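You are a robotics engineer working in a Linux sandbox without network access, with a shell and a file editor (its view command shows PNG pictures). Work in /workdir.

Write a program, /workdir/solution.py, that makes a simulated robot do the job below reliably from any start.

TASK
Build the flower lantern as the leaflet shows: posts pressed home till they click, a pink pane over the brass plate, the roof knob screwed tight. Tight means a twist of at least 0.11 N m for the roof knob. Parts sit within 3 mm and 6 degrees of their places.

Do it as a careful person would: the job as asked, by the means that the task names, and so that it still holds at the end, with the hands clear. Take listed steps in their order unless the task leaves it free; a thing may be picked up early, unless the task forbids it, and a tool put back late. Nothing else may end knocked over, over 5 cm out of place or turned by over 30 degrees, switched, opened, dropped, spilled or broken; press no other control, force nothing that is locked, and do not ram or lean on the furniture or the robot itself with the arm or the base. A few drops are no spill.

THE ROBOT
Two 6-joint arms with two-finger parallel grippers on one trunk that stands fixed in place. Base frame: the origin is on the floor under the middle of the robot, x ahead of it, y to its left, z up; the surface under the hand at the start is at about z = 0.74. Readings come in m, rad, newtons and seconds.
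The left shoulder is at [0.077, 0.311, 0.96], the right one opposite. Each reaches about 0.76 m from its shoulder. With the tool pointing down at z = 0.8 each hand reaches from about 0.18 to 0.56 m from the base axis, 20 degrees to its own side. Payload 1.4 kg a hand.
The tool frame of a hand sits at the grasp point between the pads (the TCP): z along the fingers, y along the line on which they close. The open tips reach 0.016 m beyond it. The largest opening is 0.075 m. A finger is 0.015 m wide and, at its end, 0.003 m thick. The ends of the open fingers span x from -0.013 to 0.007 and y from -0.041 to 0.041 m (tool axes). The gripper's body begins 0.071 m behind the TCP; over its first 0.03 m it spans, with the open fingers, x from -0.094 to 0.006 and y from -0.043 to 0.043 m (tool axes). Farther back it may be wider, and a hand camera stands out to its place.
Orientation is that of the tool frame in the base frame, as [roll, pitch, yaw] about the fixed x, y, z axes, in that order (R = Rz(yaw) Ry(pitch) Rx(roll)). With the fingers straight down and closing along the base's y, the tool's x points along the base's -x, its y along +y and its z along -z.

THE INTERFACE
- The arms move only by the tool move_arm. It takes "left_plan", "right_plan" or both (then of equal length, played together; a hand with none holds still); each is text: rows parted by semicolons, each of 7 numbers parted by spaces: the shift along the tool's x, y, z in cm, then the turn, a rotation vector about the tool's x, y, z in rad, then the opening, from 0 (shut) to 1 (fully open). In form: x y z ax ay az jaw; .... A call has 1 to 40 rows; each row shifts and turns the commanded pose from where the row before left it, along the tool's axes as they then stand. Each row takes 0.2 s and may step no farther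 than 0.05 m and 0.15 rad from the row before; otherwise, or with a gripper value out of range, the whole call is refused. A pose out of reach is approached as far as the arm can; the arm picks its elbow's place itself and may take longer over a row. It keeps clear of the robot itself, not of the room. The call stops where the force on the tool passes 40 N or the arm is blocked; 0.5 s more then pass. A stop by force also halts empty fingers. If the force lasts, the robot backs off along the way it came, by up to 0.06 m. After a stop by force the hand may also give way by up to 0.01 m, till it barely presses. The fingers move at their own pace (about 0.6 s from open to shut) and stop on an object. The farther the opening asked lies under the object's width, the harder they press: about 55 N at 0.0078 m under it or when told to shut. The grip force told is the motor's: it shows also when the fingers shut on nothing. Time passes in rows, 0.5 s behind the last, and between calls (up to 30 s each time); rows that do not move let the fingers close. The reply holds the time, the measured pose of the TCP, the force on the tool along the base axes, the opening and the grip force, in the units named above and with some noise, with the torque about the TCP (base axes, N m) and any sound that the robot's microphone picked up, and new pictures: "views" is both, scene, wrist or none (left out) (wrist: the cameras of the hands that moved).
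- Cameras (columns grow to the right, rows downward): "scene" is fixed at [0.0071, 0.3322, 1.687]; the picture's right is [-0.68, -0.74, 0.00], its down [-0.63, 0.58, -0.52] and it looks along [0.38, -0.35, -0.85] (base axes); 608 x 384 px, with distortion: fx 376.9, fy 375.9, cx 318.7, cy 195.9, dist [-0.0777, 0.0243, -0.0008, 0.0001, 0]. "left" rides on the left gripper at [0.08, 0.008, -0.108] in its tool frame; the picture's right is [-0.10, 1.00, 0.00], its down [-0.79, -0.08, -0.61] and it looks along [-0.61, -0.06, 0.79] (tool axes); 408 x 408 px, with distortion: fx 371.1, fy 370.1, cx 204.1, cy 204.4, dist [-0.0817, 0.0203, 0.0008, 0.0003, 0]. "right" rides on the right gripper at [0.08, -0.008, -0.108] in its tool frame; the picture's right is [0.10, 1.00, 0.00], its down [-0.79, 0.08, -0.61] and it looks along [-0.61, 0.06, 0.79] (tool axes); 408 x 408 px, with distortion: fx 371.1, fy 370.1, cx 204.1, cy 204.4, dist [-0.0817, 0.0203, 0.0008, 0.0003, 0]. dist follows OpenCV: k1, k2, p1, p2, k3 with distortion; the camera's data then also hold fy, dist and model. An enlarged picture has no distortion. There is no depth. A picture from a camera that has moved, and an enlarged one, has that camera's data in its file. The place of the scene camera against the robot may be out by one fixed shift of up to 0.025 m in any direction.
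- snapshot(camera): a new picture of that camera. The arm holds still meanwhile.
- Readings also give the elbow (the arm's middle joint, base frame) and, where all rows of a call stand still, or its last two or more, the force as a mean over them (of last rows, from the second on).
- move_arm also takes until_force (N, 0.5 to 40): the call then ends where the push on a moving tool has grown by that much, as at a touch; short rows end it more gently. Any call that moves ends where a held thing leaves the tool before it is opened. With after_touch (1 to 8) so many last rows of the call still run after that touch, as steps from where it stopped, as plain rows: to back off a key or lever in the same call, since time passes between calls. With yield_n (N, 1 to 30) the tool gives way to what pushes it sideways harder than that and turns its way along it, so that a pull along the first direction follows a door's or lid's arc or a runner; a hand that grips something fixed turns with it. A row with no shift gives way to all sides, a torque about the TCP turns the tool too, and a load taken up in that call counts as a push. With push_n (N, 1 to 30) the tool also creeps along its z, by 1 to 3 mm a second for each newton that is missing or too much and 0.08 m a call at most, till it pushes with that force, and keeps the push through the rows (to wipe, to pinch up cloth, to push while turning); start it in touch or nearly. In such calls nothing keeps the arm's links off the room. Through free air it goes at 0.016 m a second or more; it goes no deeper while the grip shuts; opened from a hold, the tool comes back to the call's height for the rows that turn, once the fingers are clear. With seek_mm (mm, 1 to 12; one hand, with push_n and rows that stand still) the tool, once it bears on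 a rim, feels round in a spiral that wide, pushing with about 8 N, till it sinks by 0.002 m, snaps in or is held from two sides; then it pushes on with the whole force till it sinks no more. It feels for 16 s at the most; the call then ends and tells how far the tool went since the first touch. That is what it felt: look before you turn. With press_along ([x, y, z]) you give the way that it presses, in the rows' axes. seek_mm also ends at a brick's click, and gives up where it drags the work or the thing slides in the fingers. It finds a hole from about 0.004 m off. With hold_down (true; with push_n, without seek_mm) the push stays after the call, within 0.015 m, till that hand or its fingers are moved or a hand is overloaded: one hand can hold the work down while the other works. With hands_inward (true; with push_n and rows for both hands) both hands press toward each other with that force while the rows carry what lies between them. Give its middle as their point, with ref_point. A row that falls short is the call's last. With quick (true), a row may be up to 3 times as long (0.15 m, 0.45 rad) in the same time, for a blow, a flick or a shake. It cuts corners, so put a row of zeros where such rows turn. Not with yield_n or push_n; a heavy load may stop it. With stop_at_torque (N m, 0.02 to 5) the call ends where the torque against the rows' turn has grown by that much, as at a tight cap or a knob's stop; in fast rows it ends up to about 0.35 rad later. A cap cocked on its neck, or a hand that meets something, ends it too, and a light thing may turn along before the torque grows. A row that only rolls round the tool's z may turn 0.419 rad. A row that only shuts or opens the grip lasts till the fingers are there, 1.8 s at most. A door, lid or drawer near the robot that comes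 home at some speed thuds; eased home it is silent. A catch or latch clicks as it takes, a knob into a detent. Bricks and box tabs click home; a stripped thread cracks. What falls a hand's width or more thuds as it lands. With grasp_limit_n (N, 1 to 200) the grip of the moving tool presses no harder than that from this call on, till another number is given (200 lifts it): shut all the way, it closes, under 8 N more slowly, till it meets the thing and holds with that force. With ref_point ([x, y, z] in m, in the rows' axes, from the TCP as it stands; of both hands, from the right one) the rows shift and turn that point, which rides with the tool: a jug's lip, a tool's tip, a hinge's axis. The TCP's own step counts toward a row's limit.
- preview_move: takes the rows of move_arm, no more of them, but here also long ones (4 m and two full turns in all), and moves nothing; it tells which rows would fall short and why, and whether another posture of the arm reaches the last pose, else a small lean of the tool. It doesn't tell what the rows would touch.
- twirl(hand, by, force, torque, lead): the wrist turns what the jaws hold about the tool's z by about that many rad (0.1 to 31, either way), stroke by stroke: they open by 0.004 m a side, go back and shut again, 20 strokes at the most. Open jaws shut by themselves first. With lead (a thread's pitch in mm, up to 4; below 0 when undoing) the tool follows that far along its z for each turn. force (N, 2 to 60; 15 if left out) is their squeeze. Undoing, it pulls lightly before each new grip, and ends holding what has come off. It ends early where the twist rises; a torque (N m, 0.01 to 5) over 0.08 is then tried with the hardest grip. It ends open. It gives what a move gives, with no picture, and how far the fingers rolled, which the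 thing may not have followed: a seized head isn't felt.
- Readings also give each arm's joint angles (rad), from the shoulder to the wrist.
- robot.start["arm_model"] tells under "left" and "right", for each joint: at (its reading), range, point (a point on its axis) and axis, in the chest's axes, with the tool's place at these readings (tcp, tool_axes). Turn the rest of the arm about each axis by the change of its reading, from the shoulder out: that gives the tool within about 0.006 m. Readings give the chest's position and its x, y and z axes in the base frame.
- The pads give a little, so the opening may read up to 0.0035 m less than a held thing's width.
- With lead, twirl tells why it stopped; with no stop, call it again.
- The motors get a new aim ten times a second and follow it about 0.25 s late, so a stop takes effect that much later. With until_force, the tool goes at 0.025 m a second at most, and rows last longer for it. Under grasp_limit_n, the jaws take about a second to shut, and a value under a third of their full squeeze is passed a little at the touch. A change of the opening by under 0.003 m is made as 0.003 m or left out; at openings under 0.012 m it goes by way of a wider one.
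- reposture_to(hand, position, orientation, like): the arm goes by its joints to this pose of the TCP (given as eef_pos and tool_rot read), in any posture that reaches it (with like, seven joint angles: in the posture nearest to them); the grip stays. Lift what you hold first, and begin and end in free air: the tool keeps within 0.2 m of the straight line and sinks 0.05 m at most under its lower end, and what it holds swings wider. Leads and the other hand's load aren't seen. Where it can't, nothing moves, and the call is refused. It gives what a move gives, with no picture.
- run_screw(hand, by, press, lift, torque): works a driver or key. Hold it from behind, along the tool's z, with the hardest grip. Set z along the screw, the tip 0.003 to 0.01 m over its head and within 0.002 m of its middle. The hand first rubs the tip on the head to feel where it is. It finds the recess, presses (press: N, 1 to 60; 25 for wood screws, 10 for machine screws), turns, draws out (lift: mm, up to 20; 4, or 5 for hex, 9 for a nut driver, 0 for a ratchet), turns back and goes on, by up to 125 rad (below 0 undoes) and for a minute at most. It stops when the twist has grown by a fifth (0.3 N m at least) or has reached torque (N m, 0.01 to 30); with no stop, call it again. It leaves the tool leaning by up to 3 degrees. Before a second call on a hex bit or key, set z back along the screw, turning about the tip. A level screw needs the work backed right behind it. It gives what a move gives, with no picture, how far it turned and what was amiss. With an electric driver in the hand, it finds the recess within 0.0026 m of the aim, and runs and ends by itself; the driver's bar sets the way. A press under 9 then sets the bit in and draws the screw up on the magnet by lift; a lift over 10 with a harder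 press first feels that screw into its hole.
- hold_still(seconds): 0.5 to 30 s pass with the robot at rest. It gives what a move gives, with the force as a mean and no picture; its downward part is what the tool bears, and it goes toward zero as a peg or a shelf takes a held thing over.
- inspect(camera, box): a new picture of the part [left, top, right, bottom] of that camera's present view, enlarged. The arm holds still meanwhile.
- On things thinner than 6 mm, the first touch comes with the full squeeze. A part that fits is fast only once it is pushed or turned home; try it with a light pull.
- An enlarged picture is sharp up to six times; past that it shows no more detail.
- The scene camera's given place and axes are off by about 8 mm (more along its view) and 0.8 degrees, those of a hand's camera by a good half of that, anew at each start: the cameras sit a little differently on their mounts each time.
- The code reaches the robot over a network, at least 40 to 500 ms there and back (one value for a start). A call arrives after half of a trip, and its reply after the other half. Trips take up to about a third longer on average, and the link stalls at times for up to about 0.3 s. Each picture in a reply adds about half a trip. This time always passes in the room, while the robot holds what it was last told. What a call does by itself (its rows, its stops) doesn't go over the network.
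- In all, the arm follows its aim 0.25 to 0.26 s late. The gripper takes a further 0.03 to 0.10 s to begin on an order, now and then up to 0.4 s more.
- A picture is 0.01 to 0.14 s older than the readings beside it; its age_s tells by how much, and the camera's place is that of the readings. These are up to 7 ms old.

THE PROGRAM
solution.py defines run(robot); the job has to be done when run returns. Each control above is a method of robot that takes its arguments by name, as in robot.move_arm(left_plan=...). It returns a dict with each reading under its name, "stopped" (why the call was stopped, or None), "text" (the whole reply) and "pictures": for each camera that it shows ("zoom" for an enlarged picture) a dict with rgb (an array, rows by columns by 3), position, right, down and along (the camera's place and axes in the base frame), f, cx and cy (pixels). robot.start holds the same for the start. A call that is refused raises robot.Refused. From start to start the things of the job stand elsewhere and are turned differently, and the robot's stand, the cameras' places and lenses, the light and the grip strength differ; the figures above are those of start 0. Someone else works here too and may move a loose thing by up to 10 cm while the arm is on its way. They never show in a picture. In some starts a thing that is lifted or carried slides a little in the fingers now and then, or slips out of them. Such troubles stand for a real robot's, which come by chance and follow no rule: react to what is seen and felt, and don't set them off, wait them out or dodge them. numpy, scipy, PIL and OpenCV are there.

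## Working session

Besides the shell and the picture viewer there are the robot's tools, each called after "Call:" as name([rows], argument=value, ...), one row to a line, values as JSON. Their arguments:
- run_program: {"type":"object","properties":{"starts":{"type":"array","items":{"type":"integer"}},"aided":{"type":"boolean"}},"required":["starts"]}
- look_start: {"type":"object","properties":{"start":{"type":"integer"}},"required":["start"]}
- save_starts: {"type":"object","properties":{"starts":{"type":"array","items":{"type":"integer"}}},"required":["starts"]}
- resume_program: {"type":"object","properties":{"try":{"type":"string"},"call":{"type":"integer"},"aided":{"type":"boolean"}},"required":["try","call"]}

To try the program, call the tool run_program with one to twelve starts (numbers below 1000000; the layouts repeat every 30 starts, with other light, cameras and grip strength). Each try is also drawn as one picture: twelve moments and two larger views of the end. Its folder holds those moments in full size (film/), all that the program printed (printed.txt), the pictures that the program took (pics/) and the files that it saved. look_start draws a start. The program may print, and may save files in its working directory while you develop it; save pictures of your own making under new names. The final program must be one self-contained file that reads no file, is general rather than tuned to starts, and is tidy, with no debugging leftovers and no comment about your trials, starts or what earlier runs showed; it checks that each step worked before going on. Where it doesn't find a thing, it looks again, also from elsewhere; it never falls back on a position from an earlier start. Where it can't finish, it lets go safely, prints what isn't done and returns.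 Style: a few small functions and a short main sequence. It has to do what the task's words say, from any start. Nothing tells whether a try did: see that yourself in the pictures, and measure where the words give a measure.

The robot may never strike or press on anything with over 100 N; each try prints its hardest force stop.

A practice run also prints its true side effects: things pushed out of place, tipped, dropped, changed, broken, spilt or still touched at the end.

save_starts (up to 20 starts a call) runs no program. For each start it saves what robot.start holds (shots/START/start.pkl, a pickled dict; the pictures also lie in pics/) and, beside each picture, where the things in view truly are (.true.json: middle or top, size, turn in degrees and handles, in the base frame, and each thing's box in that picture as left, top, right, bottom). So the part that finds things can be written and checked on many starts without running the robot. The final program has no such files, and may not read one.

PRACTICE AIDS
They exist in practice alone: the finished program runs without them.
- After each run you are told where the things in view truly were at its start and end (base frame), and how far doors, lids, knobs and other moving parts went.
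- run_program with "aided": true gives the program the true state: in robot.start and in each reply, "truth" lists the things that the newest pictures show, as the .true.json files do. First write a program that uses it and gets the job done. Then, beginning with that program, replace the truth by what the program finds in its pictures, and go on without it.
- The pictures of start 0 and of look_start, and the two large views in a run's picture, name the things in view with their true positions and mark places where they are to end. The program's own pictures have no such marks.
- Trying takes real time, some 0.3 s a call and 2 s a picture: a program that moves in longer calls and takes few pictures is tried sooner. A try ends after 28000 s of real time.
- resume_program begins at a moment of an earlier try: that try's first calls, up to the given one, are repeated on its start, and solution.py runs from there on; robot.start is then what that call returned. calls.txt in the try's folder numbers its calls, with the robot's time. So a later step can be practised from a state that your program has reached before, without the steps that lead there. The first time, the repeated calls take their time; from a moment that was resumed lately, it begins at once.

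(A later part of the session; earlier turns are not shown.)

```bash
cd /workdir && cat src/d_vision.py src/e_grid.py src/i_world.py
```

```text
# ---------------------------------------------------------------- fitting shapes to pictures

def on_level(T, rays, height=0.0):
    """Where the rays of a camera at pose T meet a level plane."""
    rays = rays @ T[:3, :3].T
    return T[:3, 3] + rays * (T[2, 3] - height) / np.maximum(-rays[:, 2:], 0.05)


class View(Thing):
    """A picture and the pose of its camera, which rides on a hand."""

    def __init__(self, picture, local, holder=None):
        super().__init__(None, local, holder)
        self.hand = [Thing(holder.shape, inv(local), self)] if holder else []
        self.rgb = np.asarray(picture["rgb"], np.float32)
        self.light = self.rgb ** GAMMA
        self.focal = np.array([picture["f"], picture.get("fy", picture["f"])])
        self.centre = np.array([picture["cx"], picture["cy"]])
        self.dist = np.array(picture.get("dist", np.zeros(5)), float)
        self.size = np.array(self.rgb.shape[1::-1])

    def pixels(self, local):
        xy = np.clip(local[..., :2] / np.maximum(local[..., 2:], 1e-3), -1.5, 1.5)
        x, y = xy[..., 0], xy[..., 1]
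        k1, k2, p1, p2 = self.dist[:4]
        r2 = x * x + y * y
        radial = 1 + r2 * (k1 + r2 * k2)
        bent = [x * radial + 2 * p1 * x * y + p2 * (r2 + 2 * x * x), y * radial + 2 * p2 * x * y + p1 * (r2 + 2 * y * y)]
        return np.stack(bent, -1) * self.focal + self.centre

    def project(self, points):
        return self.pixels(apply(inv(self.T), points))

    def rays(self, pixels):
        """Directions of the pixels in the camera's axes."""
        plain = (np.asarray(pixels, float).reshape(-1, 1, 2) - self.centre) / self.focal
        xy = cv2.undistortPoints(plain, np.eye(3), self.dist).reshape(-1, 2)
        return np.c_[xy, np.ones(len(xy))]

    def inside(self, pixels, margin=3):
        return np.all((pixels > margin) & (pixels < self.size - 1 - margin), -1)

    def colours(self, pixels, image=None):
        grid = pixels.reshape(-1, pixels.shape[-2], 2).astype(np.float32)
        values = cv2.remap(self.rgb if image is None else image, grid, None, cv2.INTER_LINEAR,
                           borderMode=cv2.BORDER_REPLICATE)
        return values.reshape(pixels.shape[:-1] + values.shape[2:])

    def clear(self, things=()):
        """A picture that is 1 where neither the hand nor the things hide the level of the mat."""
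        columns, rows = np.meshgrid(*(np.arange(2, size, 4) for size in self.size))
        ground = on_level(self.T, self.rays(np.dstack([columns, rows])), 1 * MM)
        free = ~hidden(self.T[:3, 3], ground, [*self.hand, *things]).reshape(rows.shape)
        return cv2.resize(free.astype(np.float32), tuple(self.size))

    def tinted(self, weights):
        """Per pixel, from 0 to 1, how much more of a tint it has than its surroundings."""
        tint = np.log(cv2.blur(self.rgb, (3, 3)) + 15) @ weights
        level = np.clip(100 * (tint - np.percentile(tint, 70)), 0, 255).astype(np.uint8)
        return np.clip((level - 3.0 - cv2.medianBlur(level, 151)) / 9, 0, 1).astype(np.float32)

    def at(self, image, points, others):
        """The image's values at those of the points that are in sight."""
        pixels = self.project(points)
        seen = self.inside(pixels) & ~hidden(self.T[:3, 3], points, [*self.hand, *others])
        return self.colours(pixels, image)[seen]

    def visible(self, thing, others):
        """Indices of the thing's edge pieces that this camera should see."""
        shape, T, eye = thing.shape, thing.T, self.T[:3, 3]
        toward = unit(apply(inv(T), eye) - shape.middle)
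        a, b = (toward * shape.face1).sum(1), (toward * shape.face2).sum(1)
        facing = np.select([shape.kind == OUTLINE, shape.kind == CORNER],
                           [a * b < 0, np.minimum(a, b) > 0.05], np.maximum(a, b) > 0)
        points = apply(T, shape.middle)
        ahead = (points - eye) @ self.T[:3, 2] > 0.03
        index = np.flatnonzero(facing & ahead & self.inside(self.project(points)))
        for end in (-0.7, 0.7):
            ends = apply(T, shape.middle[index] + end * shape.half[index])
            index = index[~hidden(eye, ends, [*self.hand, *others])] if len(index) else index
        return index


class Edges:
    """The edges that a picture shows near the places where a thing's edge pieces are expected."""

    def __init__(self, view, thing, others, radius):
        index = view.visible(thing, others)
        shape = thing.shape
        a, b = (view.project(apply(thing.T, shape.middle[index] + s * shape.half[index])) for s in (-1, 1))
        long_enough = np.linalg.norm(b - a, axis=1) > 1.5
        self.view, self.thing, self.radius, self.index = view, thing, radius, index[long_enough]
        self.points, half = shape.middle[self.index], (b - a)[long_enough] / 2
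        self.ruling = shape.kind[self.index] == RULING
        self.normal = unit(half[:, ::-1] * [-1, 1])
        self.origin = view.project(apply(thing.T, self.points))
        self.weight = np.minimum(1, np.linalg.norm(half, axis=1) / 3)
        self.miss = np.full(len(self.index), np.inf)
        if len(self.index):
            self.search(half, radius)

    def search(self, half, radius):
        across = np.arange(-radius - 3, radius + 3.1, 0.5)
        along = np.linspace(-0.7, 0.7, 5)
        grid = (self.origin[:, None, None] + along[:, None, None] * half[:, None, None]
                + across[:, None] * self.normal[:, None, None])
        profile = self.view.colours(grid, self.view.light).mean(1)
        level = GAMMA * (gaussian_filter1d(profile.mean(2), 4, axis=1) + 25 ** GAMMA)
        step = np.linalg.norm(gaussian_filter1d(profile, 1.3, axis=1, order=1), axis=2)
        ridge = -5 * gaussian_filter1d(profile.mean(2), 2.2, axis=1, order=2)
        response = np.where(self.ruling[:, None], ridge, step)
        left, top, right = response[:, :-2], response[:, 1:-1], response[:, 2:]
        peak = (top > left) & (top >= right) & (np.abs(across[1:-1]) <= radius)
        strength = np.where(peak, top / level[:, 1:-1], 0)
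        place = across[1:-1] + 0.25 * (right - left) / np.maximum(2 * top - left - right, 1e-6)
        best = np.argsort(-strength, 1)[:, :4]
        self.places = np.take_along_axis(place, best, 1)
        self.sure = np.clip((np.take_along_axis(strength, best, 1) - 0.015) / 0.05, 0, 1)

    def equations(self, scale):
        """Rows, misses and weights of the pieces for a small motion of the thing in the board's frame."""
        view, world = self.view, apply(self.thing.T, self.points)
        local = apply(inv(view.T), world)
        offset = ((view.pixels(local) - self.origin) * self.normal).sum(1)
        misses = self.places - offset[:, None]
        votes = self.sure / (1 + (misses / scale) ** 2) ** 2
        pick = np.arange(len(votes)), votes.argmax(1)
        self.miss = np.where(self.sure[pick] > 0.1, misses[pick], np.inf)
        gain = self.normal * view.focal / local[:, 2:]
        push = np.c_[gain, -(gain * local[:, :2]).sum(1) / local[:, 2]] @ view.T[:3, :3].T
        return np.c_[push, np.cross(world, push)], misses[pick], votes[pick] * self.weight


class Fit:
    """Adjusts poses till things lie on the pictures' edges.

    `free` maps each thing or camera that may move to how far it may be off: six deviations or their covariance.
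    """

    def __init__(self, free, others=()):
        self.nodes, self.others, self.edges = list(free), others, []
        self.expected = [node.local.copy() for node in free]
        self.prior = block_diag(*(np.linalg.inv(doubt) if doubt.ndim > 1 else np.diag(doubt ** -2)
                                  for doubt in free.values()))

    def refine(self, views, things, radii, anchors=()):
        """Looks for the things' edges within each radius in turn; the anchors are in their places already."""
        others = list(dict.fromkeys([*things, *anchors, *self.others]))
        for radius in radii:
            found = [Edges(view, thing, others, min(radius, 3) if thing in anchors else radius)
                     for view in views for thing in [*things, *anchors]]
            self.edges = [edges for edges in found if len(edges.index)]
            for narrowing in np.geomspace(0.7, 0.2, 5):
                self.improve(narrowing)
        return self

    def undo(self):
        for node, local in zip(self.nodes, self.expected):
            node.local = local

    def improve(self, narrowing):
        astray = np.concatenate([step_of(inv(local) @ node.local) for node, local in zip(self.nodes, self.expected)])
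        H, g = self.prior, -self.prior @ astray
        for edges in self.edges:
            scale = max(0.7, narrowing * edges.radius)
            rows, misses, weights = edges.equations(scale)
            J = np.zeros((len(rows), len(g)))
            for i, node in enumerate(self.nodes):
                sign = (node in edges.thing.chain()) - (node in edges.view.chain())
                R, p = node.T[:3, :3], node.T[:3, 3]
                J[:, 6 * i:6 * i + 6] = sign * np.c_[rows[:, :3] @ R, (rows[:, 3:] - np.cross(p, rows[:, :3])) @ R]
            weights = weights / max(1.0, scale) ** 2
            H, g = H + J.T @ (weights[:, None] * J), g + J.T @ (weights * misses)
        self.covariance = np.linalg.inv(H)
        for node, step in zip(self.nodes, (self.covariance @ g).reshape(-1, 6)):
            node.local = node.local @ nudge(step)

    def doubt(self, node):
        i = 6 * self.nodes.index(node)
        return self.covariance[i:i + 6, i:i + 6]

    def support(self, *things):
        """How many of the things' pieces lie on an edge, and how many were looked for."""
        hits = [np.abs(edges.miss) < 1 for edges in self.edges if edges.thing in things]
        return sum(int(hit.sum()) for hit in hits), sum(len(hit) for hit in hits)

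    def share(self, *things):
        hits, sought = self.support(*things)
        return hits / (sought + 3)


def ruled_lines(view):
    """Pixels on the mat's thin pale lines, and the way that the line runs at each."""
    grey = np.log(view.rgb.mean(2) + 20)
    thin = cv2.morphologyEx(cv2.GaussianBlur(grey, (0, 0), 0.7), cv2.MORPH_TOPHAT, np.ones((7, 7)))
    ground = cv2.medianBlur(view.rgb.astype(np.uint8), 9).astype(np.float32)
    dull = (np.ptp(ground, axis=2) < 0.25 * ground.max(2)) & (ground.max(2) > 30) & (ground.max(2) < 200)
    gx, gy = (cv2.Sobel(thin, cv2.CV_32F, *order) for order in ((1, 0), (0, 1)))
    xx, yy, xy = (cv2.GaussianBlur(a, (0, 0), 2) for a in (gx * gx, gy * gy, gx * gy))
    straight = np.hypot(xx - yy, 2 * xy) > 0.6 * (xx + yy)
    rows, columns = np.nonzero((thin > 0.08) & dull & straight & (view.clear() > 0.5))
    across = 0.5 * np.arctan2(2 * xy, xx - yy)[rows, columns]
    return np.c_[columns, rows], np.c_[-np.sin(across), np.cos(across)]


def pose_over_grid(view):
    """The camera's pose from the mat's lines alone, up to whole squares: first from a small patch, then from all."""
    pixels, ways = ruled_lines(view)
    if len(pixels) < 400:
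        return None
    T, rays = view.T, view.rays(pixels)
    points = on_level(T, rays)
    axis = np.abs(on_level(T, view.rays(pixels + ways)) - points)[:, :2].argmin(1)
    pick, distance = (np.arange(len(axis)), axis), np.linalg.norm(points - np.median(points, 0), axis=1)
    waves = np.exp(2j * np.pi * (points[pick] - GRID_START[axis]) / GRID - (distance / 0.05) ** 2)
    T = moved(T, [*(-np.angle(waves[axis == i].sum()) / (2 * np.pi) * GRID for i in (0, 1)), 0])
    for radius in np.geomspace(0.04, 0.4, 16):
        points = on_level(T, rays)
        reach, miss = points - T[:3, 3], wrap(GRID_START[axis] - points[pick], GRID)
        normal = np.eye(3)[axis] - np.outer(reach[pick] / reach[:, 2], EZ)
        J = np.c_[normal, np.cross(reach, normal)]
        weight = np.exp(-(distance / radius) ** 2) / (1 + (miss / 0.003) ** 2) ** 2 / 0.005 ** 2
        step = np.linalg.solve(J.T @ (weight[:, None] * J) + np.diag(spread([30, 30, 8], 2) ** -2), J.T @ (weight * miss))
        T = pose(T[:3, 3] + step[:3], turn(step[3:]) @ T[:3, :3])
    return T


def edge_field(view, blur=1.5, things=()):
    """Per pixel, how surely an edge passes, as a vector at twice its normal's angle, and whether the view is free.

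    The mat's lines are left out.
    """
    image = cv2.GaussianBlur(np.log(cv2.morphologyEx(view.rgb, cv2.MORPH_OPEN, np.ones((4, 4))) + 25), (0, 0), 0.8)
    gx, gy = (cv2.Sobel(image, cv2.CV_32F, *order, scale=1 / 8) for order in ((1, 0), (0, 1)))
    xx, yy, xy = (cv2.GaussianBlur(a.sum(2), (0, 0), blur) for a in (gx * gx, gy * gy, gx * gy))
    return np.dstack([(xx - yy) / (xx + yy + 0.002), 2 * xy / (xx + yy + 0.002), cv2.erode(view.clear(things), np.ones((7, 7)))])


def edge_scores(view, field, shape, T, shifts, most):
    """For the shape at pose T plus each shift: its pieces' summed agreement with the field, and their number."""
    index = np.flatnonzero(shape.kind != RULING)
    index = np.random.default_rng(0).permutation(index)[:most]
    points = apply(T, shape.middle[index]) + shifts[:, None]
    toward = view.T[:3, 3] - points
    a, b = ((toward * (face[index] @ T[:3, :3].T)).sum(2) for face in (shape.face1, shape.face2))
    facing = np.select([shape.kind[index] == OUTLINE, shape.kind[index] == CORNER],
                       [a * b < 0, np.minimum(a, b) > 0], np.maximum(a, b) > 0)
    place, piece = np.nonzero(facing)
    pixels = view.project(points[place, piece])
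    way = unit(view.project(points[place, piece] + shape.half[index[piece]] @ T[:3, :3].T) - pixels)
    values = field[tuple(np.clip(pixels.round().astype(int), 0, view.size - 1).T[::-1])]
    counted = view.inside(pixels) * values[:, 2]
    agreeing = values[:, 0] * (way[:, 1] ** 2 - way[:, 0] ** 2) - 2 * values[:, 1] * way[:, 0] * way[:, 1]
    return np.array([np.bincount(place, weights, len(shifts)) for weights in (counted * agreeing, counted)])


# ---------------------------------------------------------------- knowing where things are

class World:
    """What is known of the board, the parts and the arms."""

    def __init__(self, robot):
        self.board, self.room = Thing(board_shape(), np.eye(4), name="board"), Thing(room_shape(), np.eye(4))
        self.stand = Thing(stand_shape(), np.eye(4))
        self.arms = [Arm(robot, "left"), Arm(robot, "right")]
        self.posts, self.panes, self.loose = kit()
        self.base, self.cup, self.candle, self.frame, self.roof, self.knob = self.loose

    def things(self, *but):
        parts = [part for part in self.posts + self.panes + self.loose if all(node.local is not None for node in part.chain())]
        return [thing for thing in [self.board, *parts] if thing not in but]

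    def place_over_grid(self, arm, view, doubt):
        """Places the hand by the mat's lines; of the whole squares that may be, it takes those that suit the picture."""
        expected, over_grid = arm.local, pose_over_grid(view)
        if over_grid is None:
            return False
        first = over_grid @ inv(arm.mount)
        shifts = np.array([[i, j, 0] for i in range(-7, 8) for j in range(-18, 19)]) * GRID
        astray = step_of(inv(expected) @ first) + np.c_[shifts @ expected[:3, :3], np.zeros_like(shifts)]
        strain = (astray @ np.linalg.inv(doubt + np.diag(spread(2, 0.5) ** 2)) * astray).sum(1)
        shifts, arm.local = shifts[strain < min(strain.min() + 16, 50)], first
        lead, marks = 50 if len(shifts) > 30 else 25, self.things()
        if len(shifts) > 5:
            field = edge_field(view)
            agreeing, counted = sum(edge_scores(view, field, mark.shape, mark.T, -shifts, 1500) for mark in marks)
            shifts = shifts[np.argsort(0.3 * counted - agreeing)[:5]]
        tried = []
        for shift in shifts:
            arm.local = moved(first, shift)
            hits, sought = Fit({arm: spread(8, 2)}, self.things()).refine([view], marks, (4, 2.5)).support(*marks)
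            tried.append((hits - 0.4 * sought, arm.local))
        tried.sort(key=lambda entry: -entry[0])
        rivals = [score + lead for score, T in tried if np.linalg.norm(T[:3, 3] - tried[0][1][:3, 3]) > 0.01]
        found = bool(tried) and tried[0][0] > max([20] + rivals)
        arm.local = tried[0][1] if found else expected
        return found

    def look(self, arm, parts=None, close=None, radius=12, view=None):
        """Takes a picture, and enlarged ones of the foot of `close`, and fits the hand and the given parts to them.

        `parts` maps each to how far it may be off. The fit's `anchored` tells whether the board was seen.
        """
        view, parts, doubt = view or arm.view(), parts or {}, arm.doubt()
        sought = [thing for thing in self.things() if any(node in parts for node in thing.chain())]
        fit = Fit({arm: doubt} | parts, self.things())
        fit.anchored = (np.diag(doubt) < spread(3, 0.9) ** 2).all() or self.place_over_grid(arm, view, doubt)
        if fit.anchored:
            fit.refine([view], [self.board], (8, 4, 2))
            fit.anchored = fit.support(self.board)[0] >= 12 and fit.share(self.board) > 0.4
        if not fit.anchored:
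            fit.undo()
        anchors = [self.board] * int(fit.anchored)
        if parts:
            fit.refine([view], sought, np.geomspace(radius, 2.5, 3), anchors)
        closer = arm.close_views(view, apply(close.T, close.foot)) if close else []
        if closer:
            fit.refine([view, *closer], [*sought, *anchors], (5, 3))
        if fit.anchored or self.base in parts and fit.share(self.base) > 0.4:
            arm.learn(fit)
        fit.view = view
        return fit

    def stands_out(self, tints, part):
        """A bonus, from -0.15 to 0.15, for as much of the part as shows its tint in the views."""
        middle, disc = apply(part.T, part.centre), part.width / 2 * np.r_[0.45 * ROUND, 0.8 * ROUND]
        values = [view.at(tint, middle + disc @ view.T[:3, :2].T, self.things(part)) for view, tint in tints.items()]
        return 0.3 * (np.concatenate([[0.5], *values]).mean() - 0.5)

    def settle(self, views, part, guesses):
        """Fits the part from each guess (pose, doubt, search radius, handicap); keeps the best and returns its score."""
        tried, tints = [], {view: view.tinted(part.tint) for view in views if part.tint is not None}
        for part.local, doubt, radius, handicap in guesses:
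            fit = Fit({part: doubt}, self.things()).refine(views, [part], np.geomspace(radius, 2.5, 3))
            tried.append((fit.share(part) + self.stands_out(tints, part) - handicap, part.local))
        score, part.local = max(tried, key=lambda entry: entry[0])
        return score

    def find_board(self):
        """Each hand looks over the middle of the table till it knows where it is on the board."""
        knowing = None
        for arm in self.arms:
            arm.go_by_readings(arm.home)
        for across, yaw in ((0.1, 0), (0.04, -12), (0.2, 0), (0.06, 15)):
            for arm in self.arms:
                if arm.located:
                    continue
                arm.go_by_readings(hand_pose([0.28, arm.sign * across, 0.98], arm.sign * yaw * DEG, -5 * DEG))
                picture = arm.picture()
                if knowing:
                    arm.calibration.adopt_board(knowing.calibration)
                    arm.read(arm.reply)
                arm.located = arm.fit_mount(picture) and self.look(arm, view=View(picture, arm.mount, arm)).anchored
                knowing = arm if arm.located else knowing
                arm.go_by_readings(arm.home)
        if not all(arm.located for arm in self.arms):
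            raise Trouble("the work board was not found")
```

```bash
cd /workdir && cat src/k_plan.py src/l_find.py
```

```text
# ---------------------------------------------------------------- planning

GAP = 16 * MM


def between(a, b, share):
    return pose(a[:3, 3] + share * (b[:3, 3] - a[:3, 3]), a[:3, :3] @ turn(share * turn_vector(inv(a) @ b)))


def span(a, b):
    """How far the hand's parts move, roughly, between two poses."""
    return math.dist(a[:3, 3], b[:3, 3]) + 0.12 * math.acos(max(-1, min(1, (np.vdot(a[:3, :3], b[:3, :3]) - 1) / 2)))


def heading(T):
    return np.arctan2(-T[0, 1], T[1, 1])


def bearing(arm, T):
    toward = T[:2, 3] - arm.shoulder[:2]
    return np.arctan2(toward[1], toward[0])


def swing_of(arm, T):
    """How far the hand is turned from the way that its arm points."""
    return wrap(heading(T) - bearing(arm, T), 2 * np.pi)


def room(world, T, opening, but=(), load=None):
    """The room round the hand at pose T, and round the points of its load (given in the hand's frame)."""
    points, radii = HAND_BALLS[:, :3] + np.outer(HAND_BALLS[:, 4], EY * opening / 2), HAND_BALLS[:, 3]
    if load is not None:
        points, radii = np.r_[points, load], np.r_[radii, np.zeros(len(load))]
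    return clearance(apply(T, points), radii, [world.room, *world.things(*but)])


def within_reach(world, arm, T, slack=0.3 * MM):
    """Whether the arm gets its hand to that pose with its forearm clear of things."""
    if np.linalg.norm(T[:3, 3] - arm.shoulder) > 0.8:
        return False
    angles, short = arm.posture(T)
    reading, joints, _ = arm.joints.forward(angles)
    forearm = apply(arm.calibration.robot_on_board, np.linspace(joints[2], joints[3], 8))
    return (short < slack and reading[0, 3] > 0.205
            and clearance(apply(reading, HAND_BALLS[-1:, :3]), HAND_BALLS[-1:, 3], [world.stand]) > -slack
            and clearance(forearm, np.full(8, 0.05), world.things(arm.held)) > 0)


def approach(world, arm, T, opening, part, part_pose):
    """The pose from which the hand goes in to T, or to which it draws back, clear of the part; or None."""
    ghost = Thing(part.shape, part_pose)
    points = HAND_BALLS[:, :3] + np.outer(HAND_BALLS[:, 4], EY * part.width / 4)
    for way in (-T[:3, 2], unit(EZ - T[:3, 2]), EZ):
        for length in np.arange(0, 0.111, 0.01):
            back = moved(T, length * way)
            if room(world, back, opening, [part]) < min(1.2 * MM + 0.08 * length, 5 * MM):
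                break
            if length >= 0.03 and clearance(apply(back, points), HAND_BALLS[:, 3], [ghost]) > 9 * MM:
                if within_reach(world, arm, back):
                    return back
                break
    return None


def stance(world, arm, part, seat, grasp):
    """Of the part's turns on the seat, the handiest in which the arm can hold it there and lift it out; or None."""
    options = [T for T in part.turned(seat.T) if (T @ grasp)[2, 2] < -0.3 and abs((T @ grasp)[2, 1]) < 0.35]
    for T in sorted(options, key=lambda T: abs(swing_of(arm, T @ grasp) - seat.swing)):
        hand = T @ grasp
        if (abs(swing_of(arm, hand)) < 2.5
                and all(room(world, hand, part.width + gap, [part]) > 1.2 * MM for gap in (GAP, 0))
                and all(within_reach(world, arm, moved(hand, rise * EZ)) for rise in (seat.depth + 8 * MM, 0))
                and approach(world, arm, hand, part.width + GAP, part, T) is not None):
            return T
    return None


def vacant(world, place, half, but=()):
    """Whether a square of the mat is free of things."""
    ticks = np.linspace(-half, half, 2 + int(half / 0.005))
    points = np.array([[place[0] + x, place[1] + y, z * MM] for x in ticks for y in ticks for z in (2, 9)])
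    return clearance(points, np.zeros(len(points)), world.things(*but)) > 0


def free_places(world, part, near, apart):
    """Places on the mat with room for a hand round the part, the nearest to a point first."""
    half, found = np.abs(part.shape.middle[:, :2]).max(), []
    grid = [np.array([x, y]) for x in np.arange(-0.165, 0.07, 0.02) for y in np.arange(-0.34, 0.35, 0.01)]
    for place in sorted(grid, key=lambda place: np.linalg.norm(place - near[:2])):
        if (on_mat(place + half * SQUARE).all() and all(math.dist(place, other) > apart for other in found)
                and vacant(world, place, max(half + 0.01, 0.047), [part])):
            found.append(place)
    return found


def rests(world, part):
    """Seats on which the part can be put down between the arms, to be taken anew or to be righted step by step."""
    places = free_places(world, part, apply(world.arms[0].calibration.robot_on_board, [0.34, 0, 0]), 0.05)
    places = sorted(places, key=lambda place: math.dist(place, world.base.T[:2, 3]) < 0.18)[:16]
    poses = [upright(*place) for place in places if part not in world.panes]
    if part.tipping and lean_of(part.T) > 45 * DEG:
        poses += [upright(*place, 0, yaw * np.pi / 4) @ part.tipped(90) for place in places[:12] for yaw in range(8)]
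    if part.tipping and lean_of(part.T) > 135 * DEG:
        poses += [upright(*place) @ part.tipped(180) for place in places]
    return [Seat(T) for T in poses]


def next_move(world, part, seat, rise, last_holds):
    """The arm, its hold, the seat and the part's pose there for the first of the fewest moves to the seat."""
    start, stops = Seat(part.T, depth=rise / MM), rests(world, part)
    middle = (part.T[1, 3] + seat.T[1, 3]) / 2
    arms = sorted(world.arms, key=lambda arm: abs(arm.shoulder[1] - middle))
    grasps = last_holds + [grasp for grasp in part.holds + part.tipping if not any(grasp is g for g in last_holds)]

    @cache
    def held_at(place, arm, index):
        return stance(world, arm, part, place, grasps[index])

    @cache
    def move(source, target):
        for index in range(len(last_holds if target is seat else grasps)):
            for arm in arms:
                known, other = (target, source) if target is seat else (source, target)
                if held_at(known, arm, index) is not None and held_at(other, arm, index) is not None:
                    shift = inv(start.T) @ held_at(source, arm, index)
                    return arm, shift @ grasps[index], target, held_at(target, arm, index) @ inv(shift)
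        return None

    if part.holder in arms:
        for target in [seat, *stops]:
            goal = stance(world, part.holder, part, target, inv(part.local))
            if goal is not None:
                return part.holder, inv(part.local), target, goal
    elif move(start, seat):
        return move(start, seat)
    first_moves, queue = {}, [] if part.holder in arms else [start]
    for source in queue:
        for stop in stops:
            if stop not in first_moves and move(source, stop):
                first_moves[stop] = first_moves.get(source) or move(source, stop)
                queue.append(stop)
                if move(stop, seat):
                    return first_moves[stop]
    raise NoWay(f"no arm can bring the {part.name} to its place")


def choose_site(world):
    """A place for the base that both arms reach, and at which the right hand can turn the knob from straight above."""
    x, shoulder = MAT_MIDDLE[0] - MAT_HALF[0] + 0.07, world.arms[1].shoulder
    first = shoulder[1] + np.sqrt(max(0.35 ** 2 - (x - shoulder[0]) ** 2, 0.1 ** 2))
    places = [(x, y) for y in np.arange(first, min(first - MM, shoulder[1] + 0.14), -0.01)]
    movable = [world.base, world.cup, world.candle, world.knob]
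    free = [place for half in (0.11, 0.095, 0.08) for place in places if vacant(world, place, half, movable)]
    return Seat(upright(*(free + places)[0]))


def route(world, arm, goal):
    """Poses that take the hand and its load to the goal, round everything known."""
    start, opening = arm.T, max(arm.jaw, arm.opening)
    but = [thing for thing in world.things() if arm in thing.chain()]
    load = np.concatenate([apply(inv(start) @ thing.T, thing.shape.middle) for thing in but]) if but else None
    ends = [(end, room(world, end, opening, but, load)) for end in (start, goal)]

    def exits(end):
        inward = unit((arm.shoulder - end[:3, 3]) * [1, 1, 0])
        sideways = [0 * EX, 0.05 * inward, 0.11 * inward, -0.08 * EX, -0.16 * EX, 0.07 * EY, -0.07 * EY]
        return [moved(end, up * EZ + shift) for up in (0, 0.03, 0.06, 0.1, 0.14, 0.18, 0.22) for shift in sideways]

    leaving, arriving, middle = exits(start), exits(goal), (start[1, 3] + goal[1, 3]) / 2
    hubs = [hand_pose([arm.shoulder[0] + ahead, middle, z], np.arctan2(middle - arm.shoulder[1], ahead), 0.2)
            for ahead, z in ((0.28, 0.2), (0.28, 0.26))]
    paths = sorted(([start, a, *hub, b, goal] for a in leaving for b in arriving for hub in ([], hubs[:1], hubs[1:])),
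                   key=lambda path: sum(map(span, path, path[1:])))

    def free(a, b, margin):
        poses = [between(a, b, share) for share in np.linspace(0, 1, int(span(a, b) / 0.015) + 2)[:0:-1]]
        needed = (min(margin, *(least - MM + 14 * margin * span(T, end) for end, least in ends)) for T in poses)
        return (all(room(world, T, opening, but, load) > need for T, need in zip(poses, needed))
                and all(within_reach(world, arm, T, 5 * MM) for T in poses[::2]))

    for margin in (14 * MM, 8 * MM, 4 * MM):
        tested = {}
        for path in paths:
            legs = list(zip(path, path[1:]))
            for a, b in [legs[0], legs[-1], *legs[1:-1]]:
                if (id(a), id(b)) not in tested:
                    tested[id(a), id(b)] = free(a, b, margin)
                if not tested[id(a), id(b)]:
                    break
            else:
                return [b for a, b in legs if span(a, b) > 0.1 * MM]
    raise NoWay(f"the {arm.side} arm found no free way")


# ---------------------------------------------------------------- finding the parts

# Places from which to look: the hand's x, y and z on the board, and its heading.
LOOKOUTS = [(-0.06, 0.1, 0.21, 0), (-0.06, 0.3, 0.21, 0), (-0.14, 0.38, 0.22, 0), (-0.21, 0.3, 0.23, 0),
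            (-0.14, 0.2, 0.22, 0), (-0.21, 0.1, 0.23, 0), (-0.14, 0.01, 0.22, 0)]
MORE_LOOKOUTS = [(-0.02, 0.02, 0.17, 0), (-0.02, 0.2, 0.17, 0), (-0.1, 0.42, 0.2, -25), (-0.18, 0.3, 0.18, -30),
                 (-0.18, 0.1, 0.18, 30)]


def travel(world, arm, goal):
    """Takes the hand to the goal, with the other arm out of the way."""
    for other in world.arms:
        home = other.calibration.robot_on_board @ other.home
        if other is not arm and span(other.T, home) > 0.05:
            other.go(*route(world, other, home))
    if arm.go(*route(world, arm, goal)):
        raise Trouble(f"the {arm.side} arm was stopped on its way")


def look_round(world, lookouts):
    """Pictures from those lookouts, on either side of the board, that a hand can get to."""
    views = []
    for side in (1, -1):
        for x, y, z, yaw in lookouts:
            arm = min(world.arms, key=lambda arm: (bool(arm.held), abs(arm.shoulder[1] - side * (y + 0.1))))
            poses = (hand_pose([x, side * y, z + up], side * yaw * DEG, tilt * DEG) for up in (0, 0.04) for tilt in range(0, 30, 5))
            goal = next((T for T in poses if within_reach(world, arm, T) and room(world, T, OPEN) > 0.02), None)
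            with suppress(NoWay):
                if goal is not None:
                    arm.jaw = OPEN
                    travel(world, arm, goal)
                    view = world.look(arm).view
                    view.local, view.holder = view.T, None
                    views.append(view)
    return views


def likely_poses(world, views, part, posture, count):
    """The poses in that posture, anywhere on and round the mat, that best explain the pictures' edges, with scores."""
    points = apply(posture, part.shape.middle)
    turns, size = max(part.turns, 4) if abs(posture[2, 2]) > 0.8 else 1, np.abs(points[:, :2]).max(0)
    step, known = 0.007 if size.max() > 0.04 else 0.004, world.things(part)
    yaws = np.zeros(1) if turns > 4 else np.arange(-np.pi / turns, np.pi / turns, 0.007 / size.max())
    grid = np.dstack(np.meshgrid(np.arange(-0.236, 0.19, step), np.arange(-0.48, 0.48, step), [0.0])).reshape(-1, 3)
    for rim in 0.7 * size.min() * np.c_[np.r_[ROUND[::3], [[0, 0]]], np.zeros(9)]:
        grid = grid[np.min([gaps(grid + rim + 0.012 * EZ, thing) for thing in known], 0) > 0]
    grid[:, 2] = -MAT_THICK * np.clip((np.abs(grid[:, :2] - MAT_MIDDLE) - MAT_HALF).max(1) / 0.02 + 0.3, 0, 1)
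    totals, tints = np.zeros((len(yaws), 2, len(grid))), np.zeros((2, len(grid)))
    for view in views:
        field, middles = edge_field(view, step / 0.0027, known), view.project(grid + points.mean(0))
        seen = np.flatnonzero(view.inside(middles, -20))
        if part.tint is not None:
            columns, rows = np.clip(middles.astype(int), 0, view.size - 1).T
            tint = cv2.GaussianBlur(view.tinted(part.tint) * view.clear([world.room, *known]), (0, 0), 8)
            tints += np.dstack([tint, field[..., 2]])[rows, columns].T * view.inside(middles)
        for total, yaw in zip(totals, yaws):
            total[:, seen] += edge_scores(view, field, part.shape, upright(0, 0, 0, yaw) @ posture, grid[seen], 150)
    scores, found = totals[:, 0] / (totals[:, 1] + 20) + 0.5 * tints[0] / (tints[1] + 1), []
    for _ in range(count):
        which, where = np.unravel_index(scores.argmax(), scores.shape)
        found.append((scores[which, where], upright(*grid[where, :2], 0, yaws[which]) @ posture))
        alike = np.abs(wrap(yaws - yaws[which], 2 * np.pi)) < 100 * DEG
        scores[np.ix_(alike, np.linalg.norm(grid - grid[where], axis=1) < 0.02)] = -1
    return found


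def resting(part, T, radius, handicap):
    """Guesses for a part that has come to rest near the level pose T."""
    part.local = T
    shifts = [(0 * EX, 2.5 * radius), (0 * EX, radius), *(([x, y, 0], radius) for x, y in 6 * MM * ROUND[::4])]
    return [(at_rest(part.shape, moved(T, shift)), part.doubt([4, 4, 1], 3, 5), radius, handicap) for shift, radius in shifts]


def postures(part, radius):
    """Guesses for every way in which a loose part may rest where it is, if one could be mistaken for another."""
    (x, y, _), axis = apply(part.T, part.centre), part.T[:3, 2]
    if part.holder or not part.tips or part.centre[2] > 0.02 and axis[2] > 0.7:
        return []
    yaws = np.arctan2(axis[1], axis[0]) + np.arange(12) * np.pi / 6
    return [guess for tip, handicap in ({0: 0} | part.tips).items() for yaw in (yaws if tip == 90 else [0])
            for guess in resting(part, upright(x, y, 0, yaw) @ part.tipped(tip), radius, handicap)]


def locate(world, views, part, seats):
    """Gives the part the pose that the pictures bear out best, on one of the seats or anywhere else.

    Returns its lead over the best pose elsewhere.
    """
    tried = []
    for seat in seats:
        part.holder, part.local = seat.holder, seat.local
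        guesses = [(moved(seat.local, rise * EZ), part.doubt(2, 2, 3), 6, 0) for rise in np.arange(0, seat.depth + MM, 4 * MM)]
        tried.append((0.5 + world.settle(views, part, guesses), part.T, seat.holder))
    for tip in (0, 90) if part.tips and part.centre[2] > 0.02 else (0,):
        part.holder = part.local = None
        if not any(score > 1.35 for score, _, _ in tried):
            for score, T in likely_poses(world, views, part, part.tipped(tip), 8 if tip else 4):
                tried.append((score + world.settle(views, part, resting(part, T, 4, part.tips.get(tip, 0))), part.T, None))
    best, part.local, holder = max(tried, key=lambda entry: entry[0])
    rivals = [score for score, T, _ in tried if math.dist(apply(T, part.centre), apply(part.T, part.centre)) > 0.03]
    part.hand_to(holder)
    if guesses := postures(part, 4):
        world.settle(views, part, guesses)
    return best - max([0.75, *rivals])


def search(world, sought):
    """Looks round, from more places if need be, till it has found the parts, given with the seats they may be on."""
    views = []
    for lookouts, lead in ((LOOKOUTS, 0.22), (MORE_LOOKOUTS, 0.08)):
        views += look_round(world, lookouts)
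        sought = {part: seats for part, seats in sought.items() if locate(world, views, part, seats) < lead}
        if not sought:
            return views
    raise Trouble("not found: " + ", ".join(part.name for part in sought))


def showing(world, views, tint, part, points):
    """How much of the tint the views show at those points of the part (mm)."""
    points = apply(part.T, np.array(points) * MM)
    return np.concatenate([[0], *(view.at(view.tinted(tint), points, world.things()) for view in views)]).mean()


def survey(world):
    """Finds the parts, and sorts the panes so that the pink ones go over the brass plate and across from it."""
    world.find_board()
    loose = (world.roof, world.frame, world.candle, world.cup, world.knob)
    views = search(world, {world.base: [Seat(world.base.T)]} | {part: [] for part in loose})
    faces = [[x, y, z] for x in (-28, 28) for y in (-2, 2) for z in (40, 60, 80)]
    pink = sorted(world.panes, key=lambda pane: showing(world, views, PINK, pane, faces))[2:]
    plate = np.array([[-66.5, y, z] for y in (-12, 0, 12) for z in (9, 15)])
    brass = [showing(world, views, BRASS, world.base, plate @ turn(k * np.pi / 2 * EZ)) for k in range(4)]
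    pairs = [[pane for pane in world.panes if (pane in pink) == wanted] for wanted in (True, False)]
    if max(brass[1::2]) > max(0.3, *brass[::2]):
        pairs.reverse()
    world.panes = [pane for pair in zip(*pairs) for pane in pair]
```

```bash
cd /workdir && cat src/m_handle.py src/n_job.py
```

```text
# ---------------------------------------------------------------- handling

LEAD, SNUG, TIGHT = 1 * MM / (2 * np.pi), 0.14, 0.21


def pick(world, arm, part, grasp, rise):
    """Looks at the part from close by, takes it and lifts it, unless it turns out to lie otherwise than planned."""
    arm.jaw, planned = min(part.width + GAP, OPEN), part.T
    for _ in range(3):
        way_in = approach(world, arm, part.T @ grasp, arm.jaw, part, part.T)
        if way_in is None:
            return False
        travel(world, arm, way_in)
        view, before = world.look(arm).view, part.T
        guesses = postures(part, 10) or [(moved(part.local, [x * MM, y * MM, 0]), part.doubt([3, 3, 0.5], 1.5, 3), 12, 0)
                                         for x, y in ((0, 0), (0, 3), (0, -3), (4, 0), (-4, 0))]
        if world.settle([view], part, guesses) < (0.3 if part.found_again else 0.5):
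            part.local = inv(part.holder.T) @ before if part.holder else before
            raise Lost(part, "is not where it was")
        if lean_of(inv(planned) @ part.T) > 20 * DEG:
            return False
        part.local = part.local if part.holder else part.nearest_turn(part.T, planned)
        if span(before, part.T) < 6 * MM:
            break
    arm.go(moved(part.T @ grasp, 2 * MM * EZ), stride=0.012)
    arm.steer(part.T @ grasp, within=0.7 * MM)
    arm.grip(0)
    if abs(arm.opening - part.width + 1.5 * MM) > 3.5 * MM:
        raise Lost(part, "was not caught")
    world.look(arm, {part: part.doubt([2, 2, 0.5], 1.5, 2)})
    part.hand_to(arm)
    arm.held = part
    arm.go(moved(arm.T, rise * EZ), stride=0.015)
    return True


def in_hand(arm, down, ahead, pitch):
    """The covariance of the held part's pose, if it may have slid down or ahead, or pitched between the pads."""
    pads = inv(arm.held.T) @ pose(apply(arm.T, 8 * MM * EZ), turn(heading(arm.T) * EZ))
    R, p = pads[:3, :3], pads[:3, 3]
    J = np.block([[R, np.cross(p, R.T).T], [np.zeros((3, 3)), R]]) * spread([ahead, 0.3, down], [0.3, pitch, 0.3])
    return J @ J.T


def follow_hold(world, arm, view):
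    """Corrects the held part's pose if the picture shows that it has shifted between the fingers."""
    slips = (0.2, 0.2, 4, 0), (3, 0.5, 16, 0.08), (3, 4, 16, 0.1), (8, 10, 40, 0.12)
    world.settle([view], arm.held, [(arm.held.local, in_hand(arm, down, down / 4, pitch), radius, handicap)
                                    for down, pitch, radius, handicap in slips])


def shiftable(world, seat):
    """How far the lantern, and the part that the seat is on, may have shifted since the last look."""
    free = {part: part.doubt([0.5, 0.5, 0.1], 0.05, 0.5) for part in seat.chain()[1:2]}
    return free | {world.base: world.base.doubt([1, 1, 0.01], 0.01, 1)}


def watch(world, arm, seat, close=True):
    """Measures the held part against the lantern."""
    part, view = arm.held, arm.view()
    follow_hold(world, arm, view)
    free = shiftable(world, seat) | {part: in_hand(arm, 0.3, 0.05, 0.3)}
    fit = world.look(arm, free, part if close else None, radius=8, view=view)
    if seat.holder and fit.support(world.base)[1] > 40 and fit.share(world.base) < (0.15 if world.base.found_again else 0.3):
        raise Lost(world.base, "is not where it was")


def offset(part, seat):
    """How far the part's foot is beside its place, at the worst, and how high above it."""
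    off = apply(part.T, part.foot) - apply(part.nearest_turn(seat.T), part.foot)
    return np.abs(off[:, :2] @ seat.T[:2, :2]).max(), off[:, 2].mean()


def over(arm, seat, height):
    """The hand's pose that holds its part at that height over the seat."""
    return moved(arm.held.nearest_turn(seat.T), height * EZ) @ inv(arm.held.local)


def align(world, arm, seat, height):
    part = arm.held
    for slack in np.linspace(0.6, 1.0, 4) * MM:
        arm.steer(over(arm, seat, height), apply(part.local, part.foot))
        watch(world, arm, seat)
        beside, above = offset(part, seat)
        if beside < slack and above > height - 1.5 * MM:
            return


def push_down(arm, force, seconds, **options):
    way = arm.reading_for(moved(arm.T, -0.02 * EZ))[:3, 3] - arm.reading[:3, 3]
    arm.send(arm.still(round(seconds / 0.2)), push_n=force, press_along=list(unit(way) @ arm.reading[:3, :3]), **options)


def pressing(arm):
    return arm.force[2] > 4.5


def enter(world, arm, seat, way_in=2.5 * MM):
    """Gets the part's foot into the mouth of its seat."""
    part = arm.held
    for _ in range(8):
        align(world, arm, seat, seat.depth + 2.5 * MM)
        push_down(arm, 5, 1)
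        watch(world, arm, seat, close=False)
        above = offset(part, seat)[1] - seat.depth
        if above < -way_in or part.clicked:
            return
        if pressing(arm):
            sight = apply(part.T, part.foot).mean(0) - (arm.T @ arm.mount)[:3, 3]
            part.local = inv(arm.T) @ moved(part.T, -(above + 0.5 * MM) / sight[2] * sight)
        ease(arm)
        arm.go(moved(arm.T, 3 * MM * EZ))
    raise Trouble(f"the {part.name} did not go into its place")


def sink(world, arm, seat):
    """Lowers the part in its guides till it stands."""
    part = arm.held
    for force in (5, 5, 5, 5, 8, 8):
        height = offset(part, seat)[1]
        if height > 15 * MM:
            arm.steer(over(arm, seat, max(height - 30 * MM, 8 * MM)), within=0.8 * MM)
            watch(world, arm, seat, close=False)
        elif part.clicked or height < 4 * MM and pressing(arm):
            return
        else:
            push_down(arm, force, 0.8 + max(height, 0) / 0.008)


def ease(arm):
    """Takes the pressure off."""
    for _ in range(4):
        if arm.force[2] > 3.5:
            arm.go(moved(arm.T, (arm.force[2] - 1) / 3000 * EZ))


def draw_back(world, arm, part):
    back = approach(world, arm, arm.T, arm.jaw, part, part.T)
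    arm.go(moved(arm.T, -0.04 * arm.T[:3, 2]) if back is None else back, stride=0.012)


def let_go(arm):
    ease(arm)
    part, arm.held = arm.held, None
    part.hand_to(None)
    arm.grip(part.width + GAP)


def release(world, arm, seat):
    """Lets go, draws back and sees how the part stands."""
    part = arm.held
    let_go(arm)
    draw_back(world, arm, part)
    view = world.look(arm, shiftable(world, seat), radius=8).view
    part.hand_to(seat.holder)
    beside = inv(seat.T) @ part.T
    level = seat.local @ upright(*beside[:2, 3], 0, yaw_of(beside)) if lean_of(seat.T) < 10 * DEG else part.local
    guesses = [(level, part.doubt([2, 2, 0.1], 0.1, 2), 12, 0), (part.local, part.doubt(3, 3, 3), 12, 0.12)]
    if world.settle([view], part, guesses) < 0.35:
        raise Lost(part, "is not where it was put")


def press_home(world, post, seat):
    """Takes the post anew with the wrist straight above it, and pushes harder and harder till it clicks."""
    arm, grasp, _, _ = next_move(world, post, seat, 0, holds([[42], [56], [72]], [15, 10, 20]))
    if arm.held or pick(world, arm, post, grasp, 0):
        start = arm.T
        for force in range(8, 33, 4):
            if not post.clicked and math.dist(arm.T[:2, 3], start[:2, 3]) < 4 * MM:
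                push_down(arm, force, 1)
        release(world, arm, seat)


def carry(world, part, seat, rise=0.02, last_holds=None):
    """Brings the part to just above its seat, putting it down on the way if need be; returns the arm that holds it."""
    for _ in range(7):
        arm, grasp, target, goal = next_move(world, part, seat, rise, last_holds or part.holds)
        if arm.held or pick(world, arm, part, grasp, rise):
            travel(world, arm, moved(goal, (target.depth + 8 * MM) * EZ) @ inv(part.local))
            watch(world, arm, target, close=False)
            if target is seat:
                return arm
            set_down(world, arm, target)
    raise Trouble(f"the {part.name} could not be brought to its place")


def set_down(world, arm, seat):
    if seat.depth:
        enter(world, arm, seat)
    else:
        arm.steer(over(arm, seat, 3 * MM), within=1.5 * MM)
    sink(world, arm, seat)
    release(world, arm, seat)


def roll(arm, knob, angle, step, **options):
    """Turns the hand about the knob's axis, following its thread; tells whether that was stopped."""
    axis, before = pose(knob.T[:3, 3]), swing_of(arm, arm.T)
    goals = [axis @ upright(0, 0, LEAD * a, a) @ inv(axis) @ arm.T
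             for a in np.linspace(0, angle, 2 + int(abs(angle) / step))[1:]]
    stopped = arm.go(*goals, **options)
    if arm.jaw == 0:
        knob.local = moved(knob.local, LEAD * (swing_of(arm, arm.T) - before) * EZ)
    return bool(stopped)


def regrip(world, arm, knob, seat):
    """Opens, turns back, looks at the knob on its stud and takes it anew; returns the gap under it."""
    arm.grip(knob.width + GAP)
    roll(arm, knob, seat.swing - swing_of(arm, arm.T), 10 * DEG)
    free = shiftable(world, seat) | {world.roof: world.roof.doubt([0.5, 0.5, 0.1], 0.05, 2)}
    if world.look(arm, free | {knob: knob.doubt([0.1, 0.1, 0.5], 0.01, 0)}).share(knob) < 0.35:
        raise Lost(knob, "is not on its stud")
    return knob.local[2, 3] - seat.local[2, 3]


def screw_on(world, seat):
    """Stands the knob on its stud and turns it, stroke by stroke, till it is down and a fresh grip finds it tight."""
    knob, grasp, down = world.knob, holds([[12]], [0])[0], False
    if knob.holder is seat.holder:
        arm = next_move(world, knob, seat, 0, [grasp])[0]
        if not pick(world, arm, knob, inv(knob.T) @ upright(*knob.T[:3, 3], bearing(arm, knob.T) + seat.swing) @ grasp, 0):
            return
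    else:
        arm = carry(world, knob, seat, last_holds=[grasp])
        enter(world, arm, seat, 1.2 * MM)
    arm.held, knob.holder, knob.local = None, seat.holder, moved(seat.local, offset(knob, seat)[1] * EZ)
    for _ in range(16):
        if down:
            arm.go(moved(arm.T, -1.5 * MM * EZ))
            stopped = roll(arm, knob, -30 * DEG, 1.5 * DEG, stop_at_torque=TIGHT)
        else:
            stopped = roll(arm, knob, -seat.swing - swing_of(arm, arm.T), 10 * DEG, stop_at_torque=SNUG)
        gap = regrip(world, arm, knob, seat)
        knob.tight, down = down and stopped, gap < 1.2 * MM and (down or stopped)
        if knob.tight:
            break
        arm.steer(upright(*knob.T[:3, 3], bearing(arm, knob.T) + seat.swing) @ grasp, within=0.6 * MM)
        arm.grip(0)
    arm.grip(knob.width + GAP)
    draw_back(world, arm, knob)


def in_place(part, seat):
    miss = inv(part.nearest_turn(seat.T)) @ part.T
    within = 3.5 * MM if seat.holder else 10 * MM
    return np.linalg.norm(miss[:3, 3]) < within and np.linalg.norm(turn_vector(miss)) < 5 * DEG


def find_again(world, part, seats):
    """Draws the hand back from where the part was, and looks for it: there, on the seats, and all round."""
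    arm = min(world.arms, key=lambda arm: math.dist(arm.T[:3, 3], part.T[:3, 3]))
    seats = seats if arm.held is part else [Seat(part.local, part.holder), *seats]
    if arm.held in (part, None):
        arm.held = None
        part.hand_to(None)
        arm.grip(max(part.width + GAP, arm.jaw))
        draw_back(world, arm, part)
    search(world, {part: seats})
    part.found_again = True


def insist(world, part, seat, done, attempt):
    """Makes the attempt till the step is done, finding again whatever goes missing."""
    origin = Seat(part.local, part.holder)
    for _ in range(6):
        try:
            if done():
                return
            attempt()
        except Lost as lost:
            print(f"Looking round, as {lost}.")
            find_again(world, lost.part, [seat, origin] if lost.part is part else [])
    if not done():
        raise Trouble(f"the {part.name} is not fast in its place")


def put_in(world, part, seat, rise=0.02):
    insist(world, part, seat, lambda: part.holder not in world.arms and in_place(part, seat),
           lambda: set_down(world, carry(world, part, seat, rise), seat))


def set_aside(world, part, near, suits):
    """Stands the part on a free place that suits, if an arm can get at it."""
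    for place in [place for place in free_places(world, part, near, 0.015) if suits(place)][:9:2]:
        with suppress(NoWay):
            return put_in(world, part, Seat(upright(*place)))


# ---------------------------------------------------------------- the job

def lay_knob_ready(world, site):
    """Stands the knob where the lantern will neither be in its way nor hide it."""
    def suits(place):
        return abs(place[1] - site[1]) > 0.15 and place[0] < -0.04

    if not (suits(world.knob.T[:2, 3]) and lean_of(world.knob.T) < 20 * DEG):
        set_aside(world, world.knob, site - [0, 0.2], suits)


def fit_cup_and_candle(world):
    put_in(world, world.cup, Seat(upright(0, 0, DECK), world.base, 6))
    put_in(world, world.candle, Seat(upright(0, 0, 4 * MM), world.cup, 16))


def bring_base_near(world):
    seat = choose_site(world)
    site = seat.T[:2, 3]
    for part in (world.roof, world.frame):
        if not vacant(world, site, 0.078, world.things(part)):
            set_aside(world, part, part.T[:2, 3], lambda place: np.abs(place - site).max() > 0.17)
    lay_knob_ready(world, site)
    put_in(world, world.base, seat, rise=0.012)
    lay_knob_ready(world, site)


def fit_posts(world):
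    for post, (x, y) in zip(world.posts, [(1, -1), (1, 1), (-1, -1), (-1, 1)]):
        seat = Seat(upright(x * PITCH, y * PITCH, 14 * MM), world.base, 10)
        put_in(world, post, seat, rise=0.025)
        insist(world, post, seat, lambda: post.clicked, lambda: press_home(world, post, seat))


def fit_panes(world):
    for pane, (x, y) in zip(world.panes, [(1, 0), (0, 1), (-1, 0), (0, -1)]):
        put_in(world, pane, Seat(upright(x * PITCH, y * PITCH, DECK, x * np.pi / 2), world.base, 98), rise=0.03)


def fit_frame_and_roof(world):
    lay_knob_ready(world, world.base.T[:2, 3])
    put_in(world, world.frame, Seat(upright(0, 0, 124 * MM), world.base, 8))
    put_in(world, world.roof, Seat(upright(0, 0, 4 * MM), world.frame, 7))


def fit_knob(world):
    seat = Seat(upright(0, 0, 61.6 * MM), world.roof, 8.4, swing=95 * DEG)
    insist(world, world.knob, seat, lambda: world.knob.tight, lambda: screw_on(world, seat))


def stand_clear(world, arm):
    """Puts down what the hand still holds, and takes it out of the way."""
    if arm.held:
        with suppress(Trouble):
            set_aside(world, arm.held, arm.T[:2, 3], lambda place: True)
    if part := arm.held:
        arm.go(moved(arm.T, -arm.T[2, 3] * EZ), until_force=8)
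        let_go(arm)
        draw_back(world, arm, part)
    if arm.located:
        arm.go(*route(world, arm, arm.calibration.robot_on_board @ arm.home))


STEPS = {"finding the parts": survey, "cup and candle": fit_cup_and_candle, "setting the base near": bring_base_near,
         "posts": fit_posts, "panes": fit_panes, "frame and roof": fit_frame_and_roof, "knob": fit_knob}


def run(robot):
    world, left = World(robot), list(STEPS)
    try:
        for name, step in STEPS.items():
            step(world)
            left.remove(name)
        print("The lantern is built.")
    except (Trouble, robot.Refused) as trouble:
        print(f"Stopped, as {trouble}. Not done: {', '.join(left)}.")
    for arm in sorted(world.arms, key=lambda arm: not arm.held):
        with suppress(Trouble, robot.Refused):
            stand_clear(world, arm)
```

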